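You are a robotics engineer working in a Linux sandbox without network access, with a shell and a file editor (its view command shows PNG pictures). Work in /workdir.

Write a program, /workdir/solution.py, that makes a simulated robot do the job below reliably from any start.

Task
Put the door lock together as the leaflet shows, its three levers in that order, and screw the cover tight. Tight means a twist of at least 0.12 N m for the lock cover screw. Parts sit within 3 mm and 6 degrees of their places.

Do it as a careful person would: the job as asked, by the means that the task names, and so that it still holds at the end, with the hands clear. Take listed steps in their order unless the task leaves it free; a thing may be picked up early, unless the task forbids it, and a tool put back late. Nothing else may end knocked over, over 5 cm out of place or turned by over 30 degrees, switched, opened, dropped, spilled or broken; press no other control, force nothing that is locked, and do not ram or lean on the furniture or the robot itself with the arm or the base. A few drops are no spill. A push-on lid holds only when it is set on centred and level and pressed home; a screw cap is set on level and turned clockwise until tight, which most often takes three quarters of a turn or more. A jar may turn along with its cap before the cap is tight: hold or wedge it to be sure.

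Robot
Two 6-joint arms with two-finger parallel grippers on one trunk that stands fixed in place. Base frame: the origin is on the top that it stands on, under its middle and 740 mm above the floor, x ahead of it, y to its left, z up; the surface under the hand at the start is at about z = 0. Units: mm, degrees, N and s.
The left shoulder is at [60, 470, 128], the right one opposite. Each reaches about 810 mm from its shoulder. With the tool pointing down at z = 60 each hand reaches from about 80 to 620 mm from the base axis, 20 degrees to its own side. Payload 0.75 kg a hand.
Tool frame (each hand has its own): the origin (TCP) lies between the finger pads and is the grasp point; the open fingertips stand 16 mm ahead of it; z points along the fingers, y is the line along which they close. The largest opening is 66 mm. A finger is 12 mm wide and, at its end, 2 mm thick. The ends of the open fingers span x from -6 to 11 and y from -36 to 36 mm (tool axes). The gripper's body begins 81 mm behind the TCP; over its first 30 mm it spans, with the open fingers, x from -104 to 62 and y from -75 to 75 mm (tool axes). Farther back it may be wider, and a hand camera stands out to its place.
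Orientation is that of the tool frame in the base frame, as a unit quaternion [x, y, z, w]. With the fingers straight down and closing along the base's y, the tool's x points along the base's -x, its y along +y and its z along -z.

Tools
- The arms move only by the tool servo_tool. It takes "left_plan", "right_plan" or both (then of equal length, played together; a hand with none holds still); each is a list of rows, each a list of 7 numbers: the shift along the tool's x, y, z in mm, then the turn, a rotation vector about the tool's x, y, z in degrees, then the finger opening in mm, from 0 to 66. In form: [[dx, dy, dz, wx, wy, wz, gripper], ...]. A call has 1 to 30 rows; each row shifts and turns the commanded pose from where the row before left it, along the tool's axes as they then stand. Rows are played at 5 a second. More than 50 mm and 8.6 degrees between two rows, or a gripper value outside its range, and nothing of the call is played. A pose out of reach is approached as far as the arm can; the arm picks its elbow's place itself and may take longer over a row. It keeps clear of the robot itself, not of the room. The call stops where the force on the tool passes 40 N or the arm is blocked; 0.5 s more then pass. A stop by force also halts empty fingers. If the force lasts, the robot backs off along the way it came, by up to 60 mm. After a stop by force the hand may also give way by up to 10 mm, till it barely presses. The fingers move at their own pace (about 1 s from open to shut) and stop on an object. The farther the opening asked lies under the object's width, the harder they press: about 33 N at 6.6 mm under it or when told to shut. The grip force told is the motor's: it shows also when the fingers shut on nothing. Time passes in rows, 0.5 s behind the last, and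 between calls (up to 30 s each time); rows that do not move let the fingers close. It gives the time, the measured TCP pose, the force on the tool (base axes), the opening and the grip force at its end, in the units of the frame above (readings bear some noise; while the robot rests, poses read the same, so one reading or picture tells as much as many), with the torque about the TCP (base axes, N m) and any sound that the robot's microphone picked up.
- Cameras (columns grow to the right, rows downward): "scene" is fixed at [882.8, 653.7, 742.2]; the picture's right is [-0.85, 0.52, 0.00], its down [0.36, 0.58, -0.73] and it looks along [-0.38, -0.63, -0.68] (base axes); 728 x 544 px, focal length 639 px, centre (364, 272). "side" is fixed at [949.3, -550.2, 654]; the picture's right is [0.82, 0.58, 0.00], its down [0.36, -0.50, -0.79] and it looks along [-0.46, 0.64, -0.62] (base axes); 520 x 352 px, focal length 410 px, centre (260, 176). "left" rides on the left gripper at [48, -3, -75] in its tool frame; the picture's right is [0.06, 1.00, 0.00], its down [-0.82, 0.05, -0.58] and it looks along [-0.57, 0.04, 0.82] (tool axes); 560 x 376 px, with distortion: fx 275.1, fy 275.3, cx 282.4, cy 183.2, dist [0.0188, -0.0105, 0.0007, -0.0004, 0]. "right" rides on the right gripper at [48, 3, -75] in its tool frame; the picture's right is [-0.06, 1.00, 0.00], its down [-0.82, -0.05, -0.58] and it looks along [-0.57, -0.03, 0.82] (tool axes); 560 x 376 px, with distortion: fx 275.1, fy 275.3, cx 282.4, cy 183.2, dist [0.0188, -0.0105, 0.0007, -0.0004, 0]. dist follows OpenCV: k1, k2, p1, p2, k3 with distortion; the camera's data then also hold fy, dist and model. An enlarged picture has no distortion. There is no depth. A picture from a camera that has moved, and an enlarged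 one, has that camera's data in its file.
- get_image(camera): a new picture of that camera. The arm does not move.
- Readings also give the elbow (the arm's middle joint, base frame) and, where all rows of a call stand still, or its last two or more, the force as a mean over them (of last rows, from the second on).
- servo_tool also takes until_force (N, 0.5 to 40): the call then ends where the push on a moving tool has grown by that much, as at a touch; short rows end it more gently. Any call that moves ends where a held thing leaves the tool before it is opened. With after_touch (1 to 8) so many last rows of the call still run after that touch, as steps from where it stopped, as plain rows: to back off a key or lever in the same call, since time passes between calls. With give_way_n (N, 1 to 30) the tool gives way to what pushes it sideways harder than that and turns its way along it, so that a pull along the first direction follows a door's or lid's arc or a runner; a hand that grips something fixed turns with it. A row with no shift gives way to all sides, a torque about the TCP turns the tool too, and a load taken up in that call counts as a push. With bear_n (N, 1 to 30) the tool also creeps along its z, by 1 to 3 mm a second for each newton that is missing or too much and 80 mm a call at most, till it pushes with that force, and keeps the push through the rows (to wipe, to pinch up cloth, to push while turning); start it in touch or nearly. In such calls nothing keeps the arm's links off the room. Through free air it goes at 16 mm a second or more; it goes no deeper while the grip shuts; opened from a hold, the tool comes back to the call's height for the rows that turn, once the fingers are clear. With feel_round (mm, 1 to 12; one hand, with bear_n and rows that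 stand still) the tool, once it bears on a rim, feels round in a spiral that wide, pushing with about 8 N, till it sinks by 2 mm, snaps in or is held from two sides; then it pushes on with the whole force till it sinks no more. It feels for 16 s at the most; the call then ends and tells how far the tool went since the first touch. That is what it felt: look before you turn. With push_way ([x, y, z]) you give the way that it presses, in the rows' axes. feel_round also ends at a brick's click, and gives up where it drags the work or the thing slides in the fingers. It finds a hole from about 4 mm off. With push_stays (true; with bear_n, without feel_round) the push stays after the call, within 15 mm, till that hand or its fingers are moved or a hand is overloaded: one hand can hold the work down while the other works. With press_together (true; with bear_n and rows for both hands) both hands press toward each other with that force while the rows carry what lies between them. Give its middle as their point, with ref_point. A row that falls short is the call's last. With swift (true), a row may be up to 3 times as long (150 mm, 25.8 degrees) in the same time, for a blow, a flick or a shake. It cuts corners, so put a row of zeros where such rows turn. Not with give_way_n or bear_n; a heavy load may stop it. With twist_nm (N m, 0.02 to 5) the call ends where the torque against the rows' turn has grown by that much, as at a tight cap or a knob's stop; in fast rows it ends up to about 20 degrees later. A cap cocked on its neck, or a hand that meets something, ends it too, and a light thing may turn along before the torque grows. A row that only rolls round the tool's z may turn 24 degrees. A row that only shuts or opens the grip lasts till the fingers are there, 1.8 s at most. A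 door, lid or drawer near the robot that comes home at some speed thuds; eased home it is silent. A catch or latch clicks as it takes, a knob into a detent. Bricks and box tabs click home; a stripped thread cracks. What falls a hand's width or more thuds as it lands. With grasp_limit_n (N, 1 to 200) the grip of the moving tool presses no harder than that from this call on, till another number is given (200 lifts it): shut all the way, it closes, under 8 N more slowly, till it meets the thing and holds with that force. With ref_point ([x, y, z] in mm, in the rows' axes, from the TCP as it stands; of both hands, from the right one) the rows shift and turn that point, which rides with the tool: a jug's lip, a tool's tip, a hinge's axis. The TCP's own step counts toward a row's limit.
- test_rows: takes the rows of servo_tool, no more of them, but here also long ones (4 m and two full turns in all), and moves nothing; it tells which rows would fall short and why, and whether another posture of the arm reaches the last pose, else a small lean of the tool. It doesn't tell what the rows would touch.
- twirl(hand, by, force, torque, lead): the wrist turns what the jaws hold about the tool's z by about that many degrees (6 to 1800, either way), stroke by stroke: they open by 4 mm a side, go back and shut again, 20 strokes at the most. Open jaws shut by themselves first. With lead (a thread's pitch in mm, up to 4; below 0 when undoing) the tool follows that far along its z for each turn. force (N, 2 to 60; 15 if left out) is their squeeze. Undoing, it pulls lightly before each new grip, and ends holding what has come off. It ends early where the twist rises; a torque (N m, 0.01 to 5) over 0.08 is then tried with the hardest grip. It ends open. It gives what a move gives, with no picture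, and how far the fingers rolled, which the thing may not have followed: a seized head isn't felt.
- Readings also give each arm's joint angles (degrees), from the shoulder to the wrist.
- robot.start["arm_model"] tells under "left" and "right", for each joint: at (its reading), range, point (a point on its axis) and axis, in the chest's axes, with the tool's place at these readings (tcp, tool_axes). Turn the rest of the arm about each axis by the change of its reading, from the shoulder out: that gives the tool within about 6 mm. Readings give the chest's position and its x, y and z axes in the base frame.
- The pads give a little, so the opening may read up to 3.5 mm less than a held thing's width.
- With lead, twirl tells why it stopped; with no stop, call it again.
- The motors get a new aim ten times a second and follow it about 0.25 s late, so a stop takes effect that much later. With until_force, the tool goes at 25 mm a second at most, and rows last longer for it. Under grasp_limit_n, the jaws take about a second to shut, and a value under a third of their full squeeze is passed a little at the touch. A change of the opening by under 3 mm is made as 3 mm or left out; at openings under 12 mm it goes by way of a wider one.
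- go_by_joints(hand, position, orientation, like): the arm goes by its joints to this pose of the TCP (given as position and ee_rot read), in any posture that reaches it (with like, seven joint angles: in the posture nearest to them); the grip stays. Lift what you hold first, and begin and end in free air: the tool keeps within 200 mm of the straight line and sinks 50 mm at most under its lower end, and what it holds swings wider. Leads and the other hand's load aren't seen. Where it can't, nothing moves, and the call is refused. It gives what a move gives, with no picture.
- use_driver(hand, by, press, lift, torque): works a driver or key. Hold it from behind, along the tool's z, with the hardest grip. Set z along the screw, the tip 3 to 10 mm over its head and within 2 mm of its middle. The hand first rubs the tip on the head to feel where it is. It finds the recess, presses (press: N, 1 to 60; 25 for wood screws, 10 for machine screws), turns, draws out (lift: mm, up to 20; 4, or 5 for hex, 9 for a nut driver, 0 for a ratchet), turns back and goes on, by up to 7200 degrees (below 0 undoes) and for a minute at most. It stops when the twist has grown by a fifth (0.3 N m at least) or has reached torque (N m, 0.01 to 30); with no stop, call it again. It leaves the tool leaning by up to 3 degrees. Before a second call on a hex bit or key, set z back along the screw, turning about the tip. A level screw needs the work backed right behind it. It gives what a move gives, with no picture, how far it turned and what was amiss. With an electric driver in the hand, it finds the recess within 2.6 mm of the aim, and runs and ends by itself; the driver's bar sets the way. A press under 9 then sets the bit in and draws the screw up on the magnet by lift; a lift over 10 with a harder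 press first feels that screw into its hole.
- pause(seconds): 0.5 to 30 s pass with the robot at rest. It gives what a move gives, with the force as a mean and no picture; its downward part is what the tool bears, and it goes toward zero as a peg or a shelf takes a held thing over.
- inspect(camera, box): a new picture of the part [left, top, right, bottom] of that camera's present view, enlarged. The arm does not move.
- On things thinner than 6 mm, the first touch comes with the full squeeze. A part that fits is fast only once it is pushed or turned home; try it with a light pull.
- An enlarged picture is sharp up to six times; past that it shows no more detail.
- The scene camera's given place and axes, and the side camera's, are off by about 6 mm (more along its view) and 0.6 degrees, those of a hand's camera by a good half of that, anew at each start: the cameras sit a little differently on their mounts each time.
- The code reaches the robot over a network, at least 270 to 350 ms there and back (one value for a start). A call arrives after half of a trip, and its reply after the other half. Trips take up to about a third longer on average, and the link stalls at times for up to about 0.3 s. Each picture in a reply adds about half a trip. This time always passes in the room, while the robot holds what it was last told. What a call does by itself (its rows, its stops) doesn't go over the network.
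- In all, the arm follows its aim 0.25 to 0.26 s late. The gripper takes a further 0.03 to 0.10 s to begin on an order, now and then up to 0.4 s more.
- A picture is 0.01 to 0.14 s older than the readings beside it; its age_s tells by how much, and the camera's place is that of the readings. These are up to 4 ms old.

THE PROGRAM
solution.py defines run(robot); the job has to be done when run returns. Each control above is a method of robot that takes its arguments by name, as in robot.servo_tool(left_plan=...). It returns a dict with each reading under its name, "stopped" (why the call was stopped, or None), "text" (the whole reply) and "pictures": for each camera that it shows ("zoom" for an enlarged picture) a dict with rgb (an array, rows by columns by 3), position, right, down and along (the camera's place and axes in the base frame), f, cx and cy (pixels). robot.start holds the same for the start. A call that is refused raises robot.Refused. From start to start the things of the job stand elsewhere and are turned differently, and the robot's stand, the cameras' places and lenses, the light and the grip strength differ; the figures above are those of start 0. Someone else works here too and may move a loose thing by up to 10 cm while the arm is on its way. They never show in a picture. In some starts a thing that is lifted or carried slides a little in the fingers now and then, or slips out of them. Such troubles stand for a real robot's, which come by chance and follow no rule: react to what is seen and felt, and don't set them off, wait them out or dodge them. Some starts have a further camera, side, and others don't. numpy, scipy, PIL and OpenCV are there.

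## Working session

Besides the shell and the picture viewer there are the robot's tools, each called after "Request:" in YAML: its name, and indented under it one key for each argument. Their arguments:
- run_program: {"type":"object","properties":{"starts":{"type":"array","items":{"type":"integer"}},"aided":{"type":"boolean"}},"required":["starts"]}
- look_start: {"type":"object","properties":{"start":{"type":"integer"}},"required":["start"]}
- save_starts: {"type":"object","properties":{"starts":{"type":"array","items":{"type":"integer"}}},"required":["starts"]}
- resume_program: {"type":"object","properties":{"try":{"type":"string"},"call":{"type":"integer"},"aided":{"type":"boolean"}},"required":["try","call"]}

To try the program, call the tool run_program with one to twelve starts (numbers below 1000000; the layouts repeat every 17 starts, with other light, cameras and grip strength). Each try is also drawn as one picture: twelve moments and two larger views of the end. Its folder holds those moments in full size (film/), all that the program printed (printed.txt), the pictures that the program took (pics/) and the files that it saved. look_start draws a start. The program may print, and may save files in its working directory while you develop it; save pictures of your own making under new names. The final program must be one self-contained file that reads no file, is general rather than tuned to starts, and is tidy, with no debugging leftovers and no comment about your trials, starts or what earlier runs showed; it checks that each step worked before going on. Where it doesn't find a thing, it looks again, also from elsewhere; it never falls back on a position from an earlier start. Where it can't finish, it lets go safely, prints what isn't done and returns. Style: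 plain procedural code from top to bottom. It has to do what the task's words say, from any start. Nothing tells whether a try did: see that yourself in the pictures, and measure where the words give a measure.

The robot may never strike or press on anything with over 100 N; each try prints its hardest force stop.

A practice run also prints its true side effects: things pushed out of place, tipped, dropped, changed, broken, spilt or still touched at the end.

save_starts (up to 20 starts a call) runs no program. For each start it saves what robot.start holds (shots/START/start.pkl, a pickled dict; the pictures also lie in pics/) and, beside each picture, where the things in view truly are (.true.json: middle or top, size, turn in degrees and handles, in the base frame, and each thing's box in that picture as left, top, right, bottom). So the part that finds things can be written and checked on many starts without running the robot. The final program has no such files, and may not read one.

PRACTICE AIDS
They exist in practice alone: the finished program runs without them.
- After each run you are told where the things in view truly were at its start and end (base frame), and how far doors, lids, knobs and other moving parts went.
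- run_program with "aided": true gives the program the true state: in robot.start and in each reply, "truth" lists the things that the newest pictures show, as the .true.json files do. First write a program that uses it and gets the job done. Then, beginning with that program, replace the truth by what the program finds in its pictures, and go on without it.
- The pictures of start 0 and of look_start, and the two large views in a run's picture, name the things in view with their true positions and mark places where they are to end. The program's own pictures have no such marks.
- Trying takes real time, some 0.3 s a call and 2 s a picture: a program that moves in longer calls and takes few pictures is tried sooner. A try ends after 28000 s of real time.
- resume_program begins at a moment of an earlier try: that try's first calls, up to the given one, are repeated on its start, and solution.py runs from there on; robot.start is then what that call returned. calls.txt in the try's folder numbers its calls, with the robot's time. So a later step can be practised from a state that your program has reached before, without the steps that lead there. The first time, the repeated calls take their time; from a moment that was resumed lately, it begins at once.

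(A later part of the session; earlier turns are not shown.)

```bash
cd /workdir; cat src/10_geometry.py src/20_solids.py src/30_models.py src/40_fit.py
```

```text
import contextlib
import functools
import itertools

import cv2
import numpy as np
from numpy.linalg import inv, norm
from scipy import ndimage
from scipy.spatial import ConvexHull, distance
from scipy.spatial.transform import Rotation

# ---------------------------------------------------------------- frames (mm, degrees)


def frame(R=None, p=(0, 0, 0)):
    T = np.eye(4)
    T[:3, 3] = p
    if R is not None:
        T[:3, :3] = R
    return T


def turn(vector):
    return frame(cv2.Rodrigues(np.radians(np.asarray(vector, float)))[0])


def turn_of(T):
    return Rotation.from_matrix(T[:3, :3]).as_rotvec(degrees=True)


def shift(x, y, z):
    return frame(None, (x, y, z))


def rx(a):
    return turn((a, 0, 0))


def ry(a):
    return turn((0, a, 0))


def rz(a):
    return turn((0, 0, a))


def apply(T, points):
    return np.asarray(points, float) @ T[:3, :3].T + T[:3, 3]


def unit(v):
    v = np.asarray(v, float)
    return v / np.maximum(norm(v, axis=-1, keepdims=True), 1e-12)


def wrap(a):
    return (a + 180) % 360 - 180


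def heading(v):
    return np.degrees(np.arctan2(v[1], v[0]))


def angle(a, b):
    return np.degrees(np.arccos(np.clip(unit(a) @ unit(b), -1, 1)))


def nudged(T, step):
    """T shifted by step[:3] and turned about its own origin by step[3:], both in the outer axes."""
    return frame(turn(step[3:])[:3, :3] @ T[:3, :3], T[:3, 3] + step[:3])


def gap(A, B):
    """The step that nudges A into B."""
    return np.r_[B[:3, 3] - A[:3, 3], turn_of(B[:3, :3] @ A[:3, :3].T)]


def near(A, B, mm, degrees):
    step = gap(A, B)
    return norm(step[:3]) <= mm and norm(step[3:]) <= degrees


def swing(a, b):
    """The least turn that takes direction a into direction b."""
    axis = np.cross(unit(a), unit(b))
    if norm(axis) < 1e-9:
        axis = np.cross(unit(a), (0.6, 0.8, 0.01))
    return turn(unit(axis) * angle(a, b))


DOWN = ry(180)
UP = np.array([0.0, 0.0, 1.0])

# ---------------------------------------------------------------- shapes as convex solids and their edges


def prism(outline, z0, z1):
    return np.array([(x, y, z) for z in (z0, z1) for x, y in outline], float)


def box(x0, x1, y0, y1, z0, z1):
    return prism([(x0, y0), (x1, y0), (x1, y1), (x0, y1)], z0, z1)


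def circle(x, y, r, n=24):
    return [(x + r * np.cos(a), y + r * np.sin(a)) for a in np.arange(n) * 2 * np.pi / n]


def lathe(x, y, *rings, n=24):
    """A convex round body from (radius, height) pairs."""
    return np.array([(*p, z) for r, z in rings for p in circle(x, y, r, n)])


def rod(x, y, r, z0, z1):
    return lathe(x, y, (r, z0), (r, z1))


def rim(outline, z, facing=1):
    """The outline of a hole or mark on a level face."""
    return np.array([(x, y, z) for x, y in outline], float), UP * facing


def planes_of(points):
    equations = ConvexHull(points).equations
    return equations[np.unique(equations.round(4), axis=0, return_index=True)[1]]


def depth_in(solids, points):
    """How deep each point lies in the union of the solids; below zero outside."""
    return np.max([-(points @ s[:, :3].T + s[:, 3]).max(-1) for s in solids], axis=0)


def shape(bodies, rims=(), spacing=1.5):
    """Solids, and samples along every edge that can show in a picture."""
    corners = np.vstack(list(bodies) + [points for points, _ in rims])
    lines, base = [], 0
    for body in bodies:
        hull = ConvexHull(body)
        for i, neighbours in enumerate(hull.neighbors):
            for k, j in enumerate(neighbours):
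                a, b = hull.equations[i, :3], hull.equations[j, :3]
                if i < j and a @ b < 0.9998:
                    lines.append((*(np.delete(hull.simplices[i], k) + base), a, b, True))
        base += len(body)
    for points, facing in rims:
        lines += [(base + i, base + (i + 1) % len(points), facing, facing, False) for i in range(len(points))]
        base += len(points)
    samples = []
    for i, j, a, b, solid in lines:
        n = max(1, round(norm(corners[j] - corners[i]) / spacing))
        samples += [(i, j, (k + 0.5) / n, a, b, solid) for k in range(n)]
    i, j, part, a, b, solid = (np.array(column) for column in zip(*samples))
    along = corners[j] - corners[i]
    points = corners[i] + along * part[:, None]
    weight = norm(along, axis=1) / np.maximum(1, np.round(norm(along, axis=1) / spacing))
    solids = [planes_of(body) for body in bodies]
    around = np.radians(np.arange(16) * 22.5 + 11)[:, None, None]
    probes = points + 0.1 * (np.cos(around) * a + np.sin(around) * np.cross(unit(along), a))
    filled = sum(depth_in(solids, ring) > 0 for ring in probes)
    smooth = solid & ((a * b).sum(1) > 0.85)
    keep = ~solid | (smooth & (filled <= 8)) | (~smooth & (filled != 8) & (filled < 15))
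    edges = dict(points=points, along=unit(along), a=a, b=b, smooth=smooth, weight=weight, i=i, j=j, part=part)
    balls = [(body.mean(0), norm(body - body.mean(0), axis=1).max()) for body in bodies]
    return dict({key: value[keep] for key, value in edges.items()}, solids=solids, balls=balls, corners=corners,
                bodies=bodies, boxes=[(body.min(0), body.max(0)) for body in bodies], skin=np.vstack([points[keep], corners]))


def apart(one, one_pose, two, two_pose, far=30.0):
    """The gap between two placed models, below zero where they overlap, and no more than far."""
    relative = inv(one_pose) @ two_pose
    for model, other, T in ((one, two, relative), (two, one, inv(relative))):
        points = apply(T, other["skin"])
        low, high = model["corners"].min(0), model["corners"].max(0)
        points = points[((points > low - max(far, 0)) & (points < high + max(far, 0))).all(1)]
        for planes, (low, high) in zip(model["solids"], model["boxes"]) if len(points) else ():
            close = points[((points > low - max(far, 0)) & (points < high + max(far, 0))).all(1)]
            if len(close):
                far = min(far, (close @ planes[:, :3].T + planes[:, 3]).max(1).min())
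    return far


def hidden(model, points, eye, grown=-0.06):
    """Which points the model hides from the eye; all in the model's frame."""
    rays = eye - points
    lengths = np.maximum((rays * rays).sum(1), 1e-9)
    out = np.zeros(len(points), bool)
    for planes, (middle, radius) in zip(model["solids"], model["balls"]):
        t = np.clip(((middle - points) * rays).sum(1) / lengths, 0, 1)
        close = np.flatnonzero(~out & (norm(points + t[:, None] * rays - middle, axis=1) < radius + max(grown, 0)))
        if len(close):
            rate = rays[close] @ planes[:, :3].T
            rate[np.abs(rate) < 1e-9] = 1e-9
            t = (grown - points[close] @ planes[:, :3].T - planes[:, 3]) / rate
            out[close] = np.where(rate < 0, t, 0).max(1).clip(0) < np.where(rate > 0, t, 1).min(1).clip(None, 1)
    return out

# ---------------------------------------------------------------- the things of the job

FLOOR, WALL, PITCH = 28.0, 43.6, 3.385
SCREW_HOLES = [(-32, 2), (54, -12)]
PINS = [(-52, 2), (20, -26)]
BODY = box(-108, 59, -75, 75, -160, -97)
PAGE = shift(0, -96, 0) @ rx(60.6)    # the leaflet's sloping front


def mirrored(half):
    return half + [(x, -y) for x, y in half[::-1]]


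def oblong(x0, x1, y0, y1):
    return [(x0, y0), (x1, y0), (x1, y1), (x0, y1)]


def case_shape():
    bodies = [box(-95, 95, -70, 70, 3.9, 23.5), box(-73, 73, -47, 47, 23.5, FLOOR), rod(2, 2, 10.5, FLOOR, 32.6),
              lathe(5.5, 15.5, (1.55, FLOOR), (1.55, 36.3), (0.95, 37.8)), box(52.1, 56.1, 20, 34, FLOOR, 40.3)]
    bodies += [box(*plan, FLOOR, WALL) for plan in ((-73, 73, -47, -44), (-73, 73, 44, 47), (70, 73, -47, 47),
                                                    (-73, -70, 35.9, 47), (-73, -70, -14.2, 18.2), (-73, -70, -47, -37.9))]
    bodies += [box(8, 15.2, y, y + 3, FLOOR, 32.5) for y in (19.5, 31.5)]
    bodies += [box(30, 46, y, y + 2, FLOOR, 33.5) for y in (19.3, 32.9)]
    bodies += [rod(x, y, 5.7, FLOOR, 43.8) for x, y in SCREW_HOLES]
    bodies += [lathe(x, y, (2.45, FLOOR), (2.45, 47.6), (1.3, 50)) for x, y in PINS]
    return shape(bodies, [rim(circle(x, y, 2.1), 43.8) for x, y in SCREW_HOLES] + [rim(circle(2, 2, 7.3), 32.6)])


def latch_shape():
    head = np.array([(x, y, z) for y in (-8, 8) for x, z in ((-54, 0), (-26, 0), (-26, 12.2), (-42.8, 12.2), (-54, 2.1))])
    return shape([head, box(-27, 49, -4.05, 4.05, 0, 9.3), box(48, 54, -18, 5, 0, 9)], spacing=1)


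def bolt_shape():
    return shape([box(-58, -30.5, -10.9, 10.9, 0, 12.5), box(-31.5, 58, -11.05, 11.05, 0, 3),
                  lathe(4.1, 0, (1.8, 1), (1.8, 12.8), (0.95, 15))], [rim(oblong(30, 49, -2.9, 2.9), 3)], spacing=1)


def lever_shape(gate):
    nose = [(25 + 8.1 * np.cos(a), 8.1 * np.sin(a)) for a in np.radians([90, 60, 30, 1])]
    outline = mirrored([(-33, 6.4), (-31.9, 9), (-29.3, 10.1), (5.1, 10.1)] + nose)
    sides = [[(-20.15, 4.35 * s), (-13.85, 4.35 * s), (-13.85, gate + 2 * s), (-4.15, gate + 2 * s), (-4.15, 4.35 * s),
              (2.15, 4.35 * s)][::s] for s in (1, -1)]
    marks = [rim(mark, z, facing) for mark in (sides[0] + sides[1], circle(25, 0, 2.85)) for z, facing in ((3, 1), (0, -1))]
    return shape([prism(outline, 0, 3)], marks, spacing=1)


def follower_shape():
    arms = mirrored([(16, 1.5), (15.2, 2.1), (6, 4.2), (-6, 4.2), (-15.2, 2.1), (-16, 1.5)])
    square = oblong(-3.85, 3.85, -3.85, 3.85)
    return shape([rod(0, 0, 8.05, 5.1, 15.2), rod(0, 0, 7.05, 0, 6), prism(arms, 5.4, 10.25)],
                 [rim(square, 15.2), rim(square, 0, -1)], spacing=0.7)


def spring_shape(turns=8, radius=4.25, wire=0.65):
    """A cylinder as an obstacle, and the outline of the coiled wire as edges."""
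    model = shape([apply(ry(90), rod(0, 0, 5, -14, 14))])
    part = np.linspace(-0.5, 0.5, int(turns * 24))
    phase = 2 * np.pi * turns * part
    out = np.column_stack([0 * phase, np.cos(phase), np.sin(phase)])
    line = out * radius + np.outer(part, (turns * PITCH, 0, 0))
    along = unit(np.gradient(line, axis=0))
    around = [np.concatenate([np.cos(a) * out + np.sin(a) * np.cross(along, out) for a in np.radians(np.arange(12) * 30 + k)])
              for k in (0, -15, 15)]
    count = len(around[0])
    return dict(model, points=np.tile(line, (12, 1)) + wire * around[0], along=np.tile(along, (12, 1)), a=around[1],
                b=around[2], smooth=np.ones(count, bool), weight=np.full(count, 1.1), balls=[], run=np.tile(line[:, 0], 12),
                clarity=0.72)


def cover_shape():
    outline = [(x * a, y * b) for x, y in ((73, 44.1), (72.1, 46.2), (70.1, 47.1)) for a in (1, -1) for b in (1, -1)]
    holes = [rim(circle(x, y, 2.83), 2.4) for x, y in SCREW_HOLES + PINS]
    model = shape([prism(outline, 0, 2.4), rod(2, 2, 11.1, 1, 14)], holes + [rim(circle(2, 2, 5.95), 14)])
    return dict(model, weight=model["weight"] * np.where(model["i"] < len(np.vstack(model["bodies"])), 1, 2.5))


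def screw_shape():
    return shape([lathe(0, 0, (4.5, 9.9), (4.5, 13), (3.5, 14)), lathe(0, 0, (1.5, 0), (2.3, 1.15), (2.3, 10.4))],
                 [rim(circle(0, 0, 2.95), 14)], spacing=0.5)


def oval(r):
    around = np.array(circle(0, 0, 1, 28))
    return np.sign(around) * np.abs(around) ** 0.75 * (r, 0.935 * r)


def driver_shape():
    grip = [(13.3, 54.7), (16.6, 64.6), (17.2, 76), (17.2, 88), (15.7, 91), (12, 93.3), (6, 94.6), (1, 95)]
    bodies = [np.array([(x, y, z) for r, z in rings for x, y in oval(r)])
              for rings in (grip, [(12.8, 43.7), (14.1, 45.2), (13.3, 54.7)])]
    return shape(bodies + [lathe(0, 0, (0.6, 0), (3, 5), (3, 45))], [rim(oval(17.3), 87.5)], spacing=1)


def board_shape(bodies, rims):
    """Both boards have one outline, so what stands on them counts for more."""
    model = shape([box(-105, 105, -135, 135, 0, 9)] + bodies, rims, spacing=2)
    return dict(model, weight=model["weight"] * np.where(model["i"] < 8, 0.6, 1.6))


def parts_board_shape():
    bodies = [rod(55, -30, 12, 1, 13.5)] + [box(-66, -40, y - 3, y + 3, 1, 17) for y in (-15, -60, -105)]
    bodies += [box(x - 4, x + 4, 33.3, 46.7, 1, 17) for x in (-45, 45)]
    bodies += [box(45, 65, y, y + 7, 1, 11) for y in (-107, -90)]
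    return board_shape(bodies, [rim(circle(55, -30, 7.5), 13.5)])


def tool_board_shape():
    bodies = [box(-85, 5, 60, 90, 1, 25), box(35, 85, 50, 100, 1, 45)]
    bodies += [box(x - 4, x + 4, -95, -25, 1, 17) for x in (-50, 50)]
    return board_shape(bodies, [rim(circle(x, 75, 2.8), 25) for x in (-65, -15)])


def leaflet_shape():
    """A stand whose sloping front is all that shows plainly, with the outlines of its lowest pictures."""
    pictures = [((-178, 71.5), (-109, 57.5), (-122, 11.5), (-192, 26)), ((-58.5, 87.5), (25.5, 68.5), (9.5, 12), (-76, 30)),
                ((79.5, 80), (173, 80), (173, 11), (79.5, 11)), ((90.5, 68.5), (161, 68.5), (161, 23), (90.5, 23))]
    stand = np.array([(x, y, z) for x in (-210, 210) for y, z in ((-96, 0), (96, 0), (53.5, 265))], float)
    model = shape([stand], [(apply(PAGE, prism(outline, 0.5, 0.5)[:4]), PAGE[:3, 2]) for outline in pictures], spacing=4)
    return dict(model, weight=model["weight"] * np.where((model["a"][:, 1] < -0.5) | (model["b"][:, 1] < -0.5), 1, 0.01))


@functools.cache
def fingers(width):
    """Both fingers in the frame between their tips."""
    w = width / 2
    finger = np.array([(x, w + y, 0) for x in (-5, 5) for y in (0, 1.62)]
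                      + [(x, w + y, -46) for x in (-21.5, 14) for y in (4.62, 22.6)])
    model = shape([finger, finger * (1, -1, 1)], spacing=0.6)
    low = model["points"][:, 2] > -41
    model.update({key: model[key][low] for key in ("points", "along", "a", "b", "smooth", "weight")})
    return model


@functools.cache
def gripper(width):
    """The fingers, their roots, the space that the body behind them may take, and its camera."""
    w = width / 2
    root = np.array([(x, w + y, -46) for x in (-21.5, 14) for y in (4.62, 22.6)]
                    + [(x, w + y, -97) for x in (-42, 26) for y in (4, 42)])
    return shape(fingers(width)["bodies"] + [root, root * (1, -1, 1), BODY, box(34, 62, -22, 22, -100, -82)], spacing=2.5)


@functools.cache
def silhouette(width, own):
    """What a hand hides from its own camera, or from another."""
    body = [] if own else [box(-45, 30, -75, 75, -160, -97), box(-108, 62, -20, 20, -160, -90)]
    return dict(shape(gripper(width)["bodies"][:4] + body, spacing=20), margin=0.5)


FURNITURE = ["case", "parts board", "tool board", "leaflet"]
LEVERS = ["brass lever", "blued lever", "copper lever"]
GATES = (0, 2.2, -2.2)
SCREWS = ["first screw", "second screw"]
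MODELS = {"case": case_shape(), "latch": latch_shape(), "follower": follower_shape(), "spring": spring_shape(),
          "dead bolt": bolt_shape(), "cover": cover_shape(), "driver": driver_shape(), "leaflet": leaflet_shape(),
          "parts board": parts_board_shape(), "tool board": tool_board_shape(),
          **dict(zip(LEVERS, map(lever_shape, GATES))), **dict.fromkeys(SCREWS, screw_shape())}
LONG_COIL = spring_shape(13)
MIDDLES = {name: (model["corners"].min(0) + model["corners"].max(0)) / 2 for name, model in MODELS.items()}
SIZES = {name: norm(model["corners"] - MIDDLES[name], axis=1).max() for name, model in MODELS.items()}


def dots(xs, ys, z):
    return np.array([(x, y, z) for x in np.atleast_1d(xs) for y in np.atleast_1d(ys)], float)


def fence(x, y, z):
    return np.vstack([dots(np.linspace(-x, x, 5), (-y, y), z), dots((-x, x), np.linspace(-y, y, 5)[1:-1], z)])


BOARD_PAINT = [("wood", np.vstack([fence(96, 126, 9), fence(50, 65, 9)])), ("grey", fence(117, 147, 0))]
PAINT = {
    "case": [("wood", fence(86, 61, 23.5)), ("grey", fence(58, 34, FLOOR))],
    "parts board": BOARD_PAINT, "tool board": BOARD_PAINT,
    "leaflet": [("grey", dots(np.linspace(-190, 190, 5), -110, 0))],
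    "driver": [("brass", dots((-4, 4), (-4, 4), 92)), ("grey", dots((-4, 4), (-4, 4), 70)), ("brass", dots((-4, 4), 0, 47))],
    "cover": [("brass", dots((-4, 8), (-4, 8), 14)), ("grey", fence(64, 38, 2.4))],
    "latch": [("brass", dots(np.arange(-45, 52, 8), 0, 6)), ("not brass", dots((-15, 10, 35), (-16, 16), 5))],
    "dead bolt": [("brass", dots((-52, -37), (-6, 0, 6), 8)), ("grey", dots((-14, -4, 14, 24, 54), (-6, 6), 3))],
    "follower": [("brass", np.vstack([dots((-11, -5, 5, 11), 0, 8), dots(0, (-5, 5), 8)])), ("not brass", fence(21, 19, 8))],
    "spring": [("steel", dots((-10, -5, 0, 5, 10), 0, 0))],
    **dict.fromkeys(SCREWS, [("steel", np.vstack([dots(0, 0, z) for z in (1, 3, 5, 7, 9)] + [dots((-2, 2), (-2, 2), 12)]))]),
    **{name: [(colour, np.vstack([dots((-28, -24, 7, 12, 17), (-4, 4), 1.5), dots((-11, -7), (-7, 7, -gate or 5), 1.5)])),
              ("not " + colour, np.vstack([dots((-20, 0, 20), (-17, 17), 1.5), dots((-11, -7), gate, 1.5)]))]
       for name, colour, gate in zip(LEVERS, ("brass", "blue", "copper"), GATES)}}


def tilts(rolls, pitches=(0,)):
    return [ry(pitch) @ rx(roll) for roll in rolls for pitch in pitches]


# The likely and the less likely ways in which a thing may lie.
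ATTITUDES = {
    "latch": (tilts([0]), tilts(range(0, 360, 45), (-12, 0, 12))),
    "dead bolt": (tilts([0]), tilts((0, 22, -22, 45, -45, 90, -90, 180), (-12, 0, 12))),
    "follower": (tilts([0, 180]), tilts(range(0, 360, 30), (0, 25, 50, 80))),
    "spring": (tilts(range(0, 360, 90)), tilts(range(0, 360, 90), (20, 45, 90))),
    "cover": (tilts([0]), tilts((-9, 0, 9), (-9, 0, 9))),
    **dict.fromkeys(SCREWS, (tilts([76, 180]), tilts((0, 30, 55, 100, 125, 150)))),
    **dict.fromkeys(LEVERS, (tilts([0]), tilts(range(0, 360, 45), (-14, 0, 14)))),
    "driver": ([rx(98) @ rz(spin) for spin in (0, 90)], tilts((70, 85, 110, 125, 180))),
    **dict.fromkeys(FURNITURE, (tilts([0]),))}
# ---------------------------------------------------------------- fitting shapes to pictures


def view_of(picture):
    """A picture without distortion, with its camera's pose."""
    axes = np.column_stack([picture["right"], picture["down"], picture["along"]])
    pose = frame(Rotation.from_matrix(axes).as_matrix(), picture["position"])
    rgb = picture["rgb"]
    tone = np.log(cv2.GaussianBlur(rgb.astype(np.float32), (0, 0), 0.7) + 22)
    mix = np.array([[0.33, 0.34, 0.33], [1.0, -1.0, 0.0], [0.5, 0.5, -1.0]], np.float32)
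    return dict(rgb=rgb, tone=cv2.transform(tone, mix), pose=pose, told=pose, f=picture["f"],
                centre=np.array([picture["cx"], picture["cy"]]) - 0.5, size=np.array(rgb.shape[1::-1]), blinds=[])


def project(view, points):
    local = (np.asarray(points, float) - view["pose"][:3, 3]) @ view["pose"][:3, :3]
    return view["centre"] + view["f"] * local[..., :2] / np.maximum(local[..., 2:], 1)


def scale_at(view, point):
    """Pixels to the mm."""
    return view["f"] / norm(view["pose"][:3, 3] - point)


def rays_of(view, pixels):
    flat = (np.asarray(pixels, float) - view["centre"]) / view["f"]
    return np.concatenate([flat, np.ones_like(flat[..., :1])], -1) @ view["pose"][:3, :3].T


def on_plane(view, pixels, z):
    rays, eye = rays_of(view, pixels), view["pose"][:3, 3]
    return eye + rays * ((z - eye[2]) / np.minimum(rays[..., 2:], -1e-3))


def inside(view, pixels, margin=3):
    return ((pixels > margin) & (pixels < view["size"] - 1 - margin)).all(-1)


def sample(image, pixels):
    grid = pixels.reshape(len(pixels), -1, 2).astype(np.float32)
    out = cv2.remap(image, grid[..., 0], grid[..., 1], cv2.INTER_LINEAR, borderMode=cv2.BORDER_REPLICATE)
    return out.reshape(pixels.shape[:-1] + image.shape[2:])


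def facing(model, eye):
    """The samples on a sharp edge that faces the eye, or on a round body's outline."""
    rays = eye - model["points"]
    a, b = (rays * model["a"]).sum(1) > 0, (rays * model["b"]).sum(1) > 0
    return np.flatnonzero(np.where(model["smooth"], a != b, a | b))


def showing(model, T, view, others=()):
    """The model's edge samples that the view sees, past its fingers and the other (model, pose) pairs."""
    eye = view["pose"][:3, 3]
    local_eye = apply(inv(T), eye)
    seen = facing(model, local_eye)
    seen = seen[inside(view, project(view, apply(T, model["points"][seen])))]
    seen = seen[~hidden(model, model["points"][seen], local_eye)]
    for other, pose in [(other, view["pose"] @ pose) for other, pose in view["blinds"]] + list(others):
        back = inv(pose)
        seen = seen[~hidden(other, apply(back @ T, model["points"][seen]), apply(back, eye), other.get("margin", -0.1))]
    return seen


def edge_geometry(model, T, view, seen):
    """Pixels and normals of the samples, and how a nudge of T moves them along their normals."""
    points = apply(T, model["points"][seen])
    pixels = project(view, points)
    run = project(view, points + 0.1 * model["along"][seen] @ T[:3, :3].T) - pixels
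    normals = unit(run[:, ::-1] * (1, -1))
    R = view["pose"][:3, :3]
    depth = np.maximum((points - view["pose"][:3, 3]) @ R[:, 2], 1)
    slope = np.column_stack([normals * view["f"], -((pixels - view["centre"]) * normals).sum(1)]) / depth[:, None] @ R.T
    jacobian = np.hstack([slope, np.radians(np.cross(points - T[:3, 3], slope))])
    return pixels, normals, jacobian, model["weight"][seen] * norm(run, axis=1) * 10


def edge_profiles(view, pixels, normals, reach):
    """Edge strength along each normal, at whole pixel steps from -reach to reach."""
    steps = np.arange(-reach - 1, reach + 2)[None, :, None]
    line = pixels[:, None] + steps * normals[:, None]
    side = (normals[:, ::-1] * (1, -1))[:, None]
    rows = [sample(view["tone"], line + k * side) for k in (-1.5, 0, 1.5)]
    mean = sum(rows) / 3
    across = norm(mean[:, 2:] - mean[:, :-2], axis=2)
    return np.maximum(across - 0.5 * norm(rows[2] - rows[0], axis=2)[:, 1:-1], 0)


def edge_offsets(view, pixels, normals, spread):
    """How far along its normal each sample's edge lies, and how clear that edge is (0 to 1)."""
    reach = int(2.2 * spread + 2)
    strength = edge_profiles(view, pixels, normals, reach)
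    low, mid, high = strength[:, :-2], strength[:, 1:-1], strength[:, 2:]
    offsets = np.arange(1 - reach, reach) + 0.5 * (high - low) / np.maximum(2 * mid - low - high, 1e-6)
    clear = np.where((mid >= low) & (mid > high), mid ** 2 / (mid ** 2 + 0.09 ** 2), 0)
    best = np.argmax(clear * np.sqrt(mid) * np.exp(-0.5 * np.minimum(offsets / spread, 9) ** 2), axis=1)
    rows = np.arange(len(pixels))
    return offsets[rows, best].clip(-reach, reach), clear[rows, best]


def evidence(model, T, view, others=(), slack=1.3):
    """The visible edge samples, the length of each in pixels, and how well the picture confirms it."""
    seen = showing(model, T, view, others)
    if len(seen) < 4:
        return seen[:0], np.zeros(0), np.zeros(0)
    pixels, normals, _, length = edge_geometry(model, T, view, seen)
    slack = max(slack, 0.12 * scale_at(view, T[:3, 3]))
    offsets, clear = edge_offsets(view, pixels, normals, slack)
    return seen, length, clear * np.exp(-0.5 * (offsets / slack) ** 2) / model.get("clarity", 1)


def support(model, T, view, others=(), slack=1.3):
    """The share of the visible edges that the picture confirms, and their length in pixels."""
    _, length, confirmed = evidence(model, T, view, others, slack)
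    return float(length @ confirmed / max(length.sum(), 1e-9)), float(length.sum())


def stiffness(mm, degrees):
    return np.diag(1 / np.r_[np.ones(3) * mm, np.ones(3) * degrees] ** 2)


def fit(model, T, view, prior, spread, others=(), anchor=None):
    """Draw the model onto the view's edges. spread is the first search width in mm; prior ties T to anchor.

    Returns the pose and the information that the picture holds about it."""
    anchor = T if anchor is None else anchor
    scale = scale_at(view, T[:3, 3])
    widths = [max(spread * scale, 1.0)]
    while widths[-1] > 1.0:
        widths.append(max(widths[-1] / 1.6, 1.0))
    checked = None
    for width in widths + [1.0]:
        if checked is None or not near(T, checked, 1.0, 2.0):
            checked, visible = T, showing(model, T, view, others)
        seen = visible[::1 + int(len(visible) * width / 2500)]
        if len(seen) < 4:
            return T, np.zeros((6, 6))
        pixels, normals, jacobian, length = edge_geometry(model, T, view, seen)
        offsets, clear = edge_offsets(view, pixels, normals, width)
        jacobian, offsets, weight = jacobian / width, offsets / width, clear * np.minimum(length / 6, 1)
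        step, pull = np.zeros(6), gap(T, anchor)
        for soft in (1.5, 1.0, 0.7, 0.6):
            robust = weight / (1 + ((offsets - jacobian @ step) / soft) ** 2) ** 2
            info = jacobian.T @ (jacobian * robust[:, None])
            step = np.linalg.solve(info + prior, jacobian.T @ (offsets * robust) + prior @ pull)
        T = nudged(T, step)
    edge_error = 0.3 + 0.05 * scale
    return T, info / (1 + robust.sum() / 10) / edge_error ** 2


def fit_coil(T, view, prior, spread, others, anchor):
    """A coil fits as well when it is screwed along itself: try its phases, then find its ends."""
    model = MODELS["spring"]
    fits = [fit(model, T @ rx(roll), view, prior, spread, others, anchor @ rx(roll))[0] for roll in (0, 120, 240)]
    T = max(fits, key=lambda pose: support(model, pose, view, others)[0])
    seen, length, confirmed = evidence(LONG_COIL, T, view, others)
    gains, runs = length * (confirmed - 0.45), LONG_COIL["run"][seen]
    run = max(np.arange(-24, 25) * PITCH / 12, key=lambda x: gains[np.abs(runs - x) < 4 * PITCH].sum() - 4 * abs(x))
    T, info = fit(model, T @ shift(run, 0, 0) @ rx(360 * run / PITCH), view, prior, 0.2, others)
    along = np.r_[T[:3, 0], 0, 0, 0]
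    unrolled = frame((swing(anchor[:3, 0], T[:3, 0]) @ anchor)[:3, :3], T[:3, 3])
    return *support(model, T, view, others), unrolled, np.linalg.solve(np.eye(6) + 0.3 * info @ np.outer(along, along), info)


def fit_thing(name, T, view, prior, spread, others, anchor):
    """Fit a thing from T: the support and edge length found, its pose and the information about it."""
    if name == "spring":
        return fit_coil(T, view, prior, spread, others, anchor)
    T, info = fit(MODELS[name], T, view, prior, spread, others, anchor)
    share, length = support(MODELS[name], T, view, others)
    return (0.8 * share + 0.55 * gleam(name, T, view) if name in SCREWS else share), length, T, info
```

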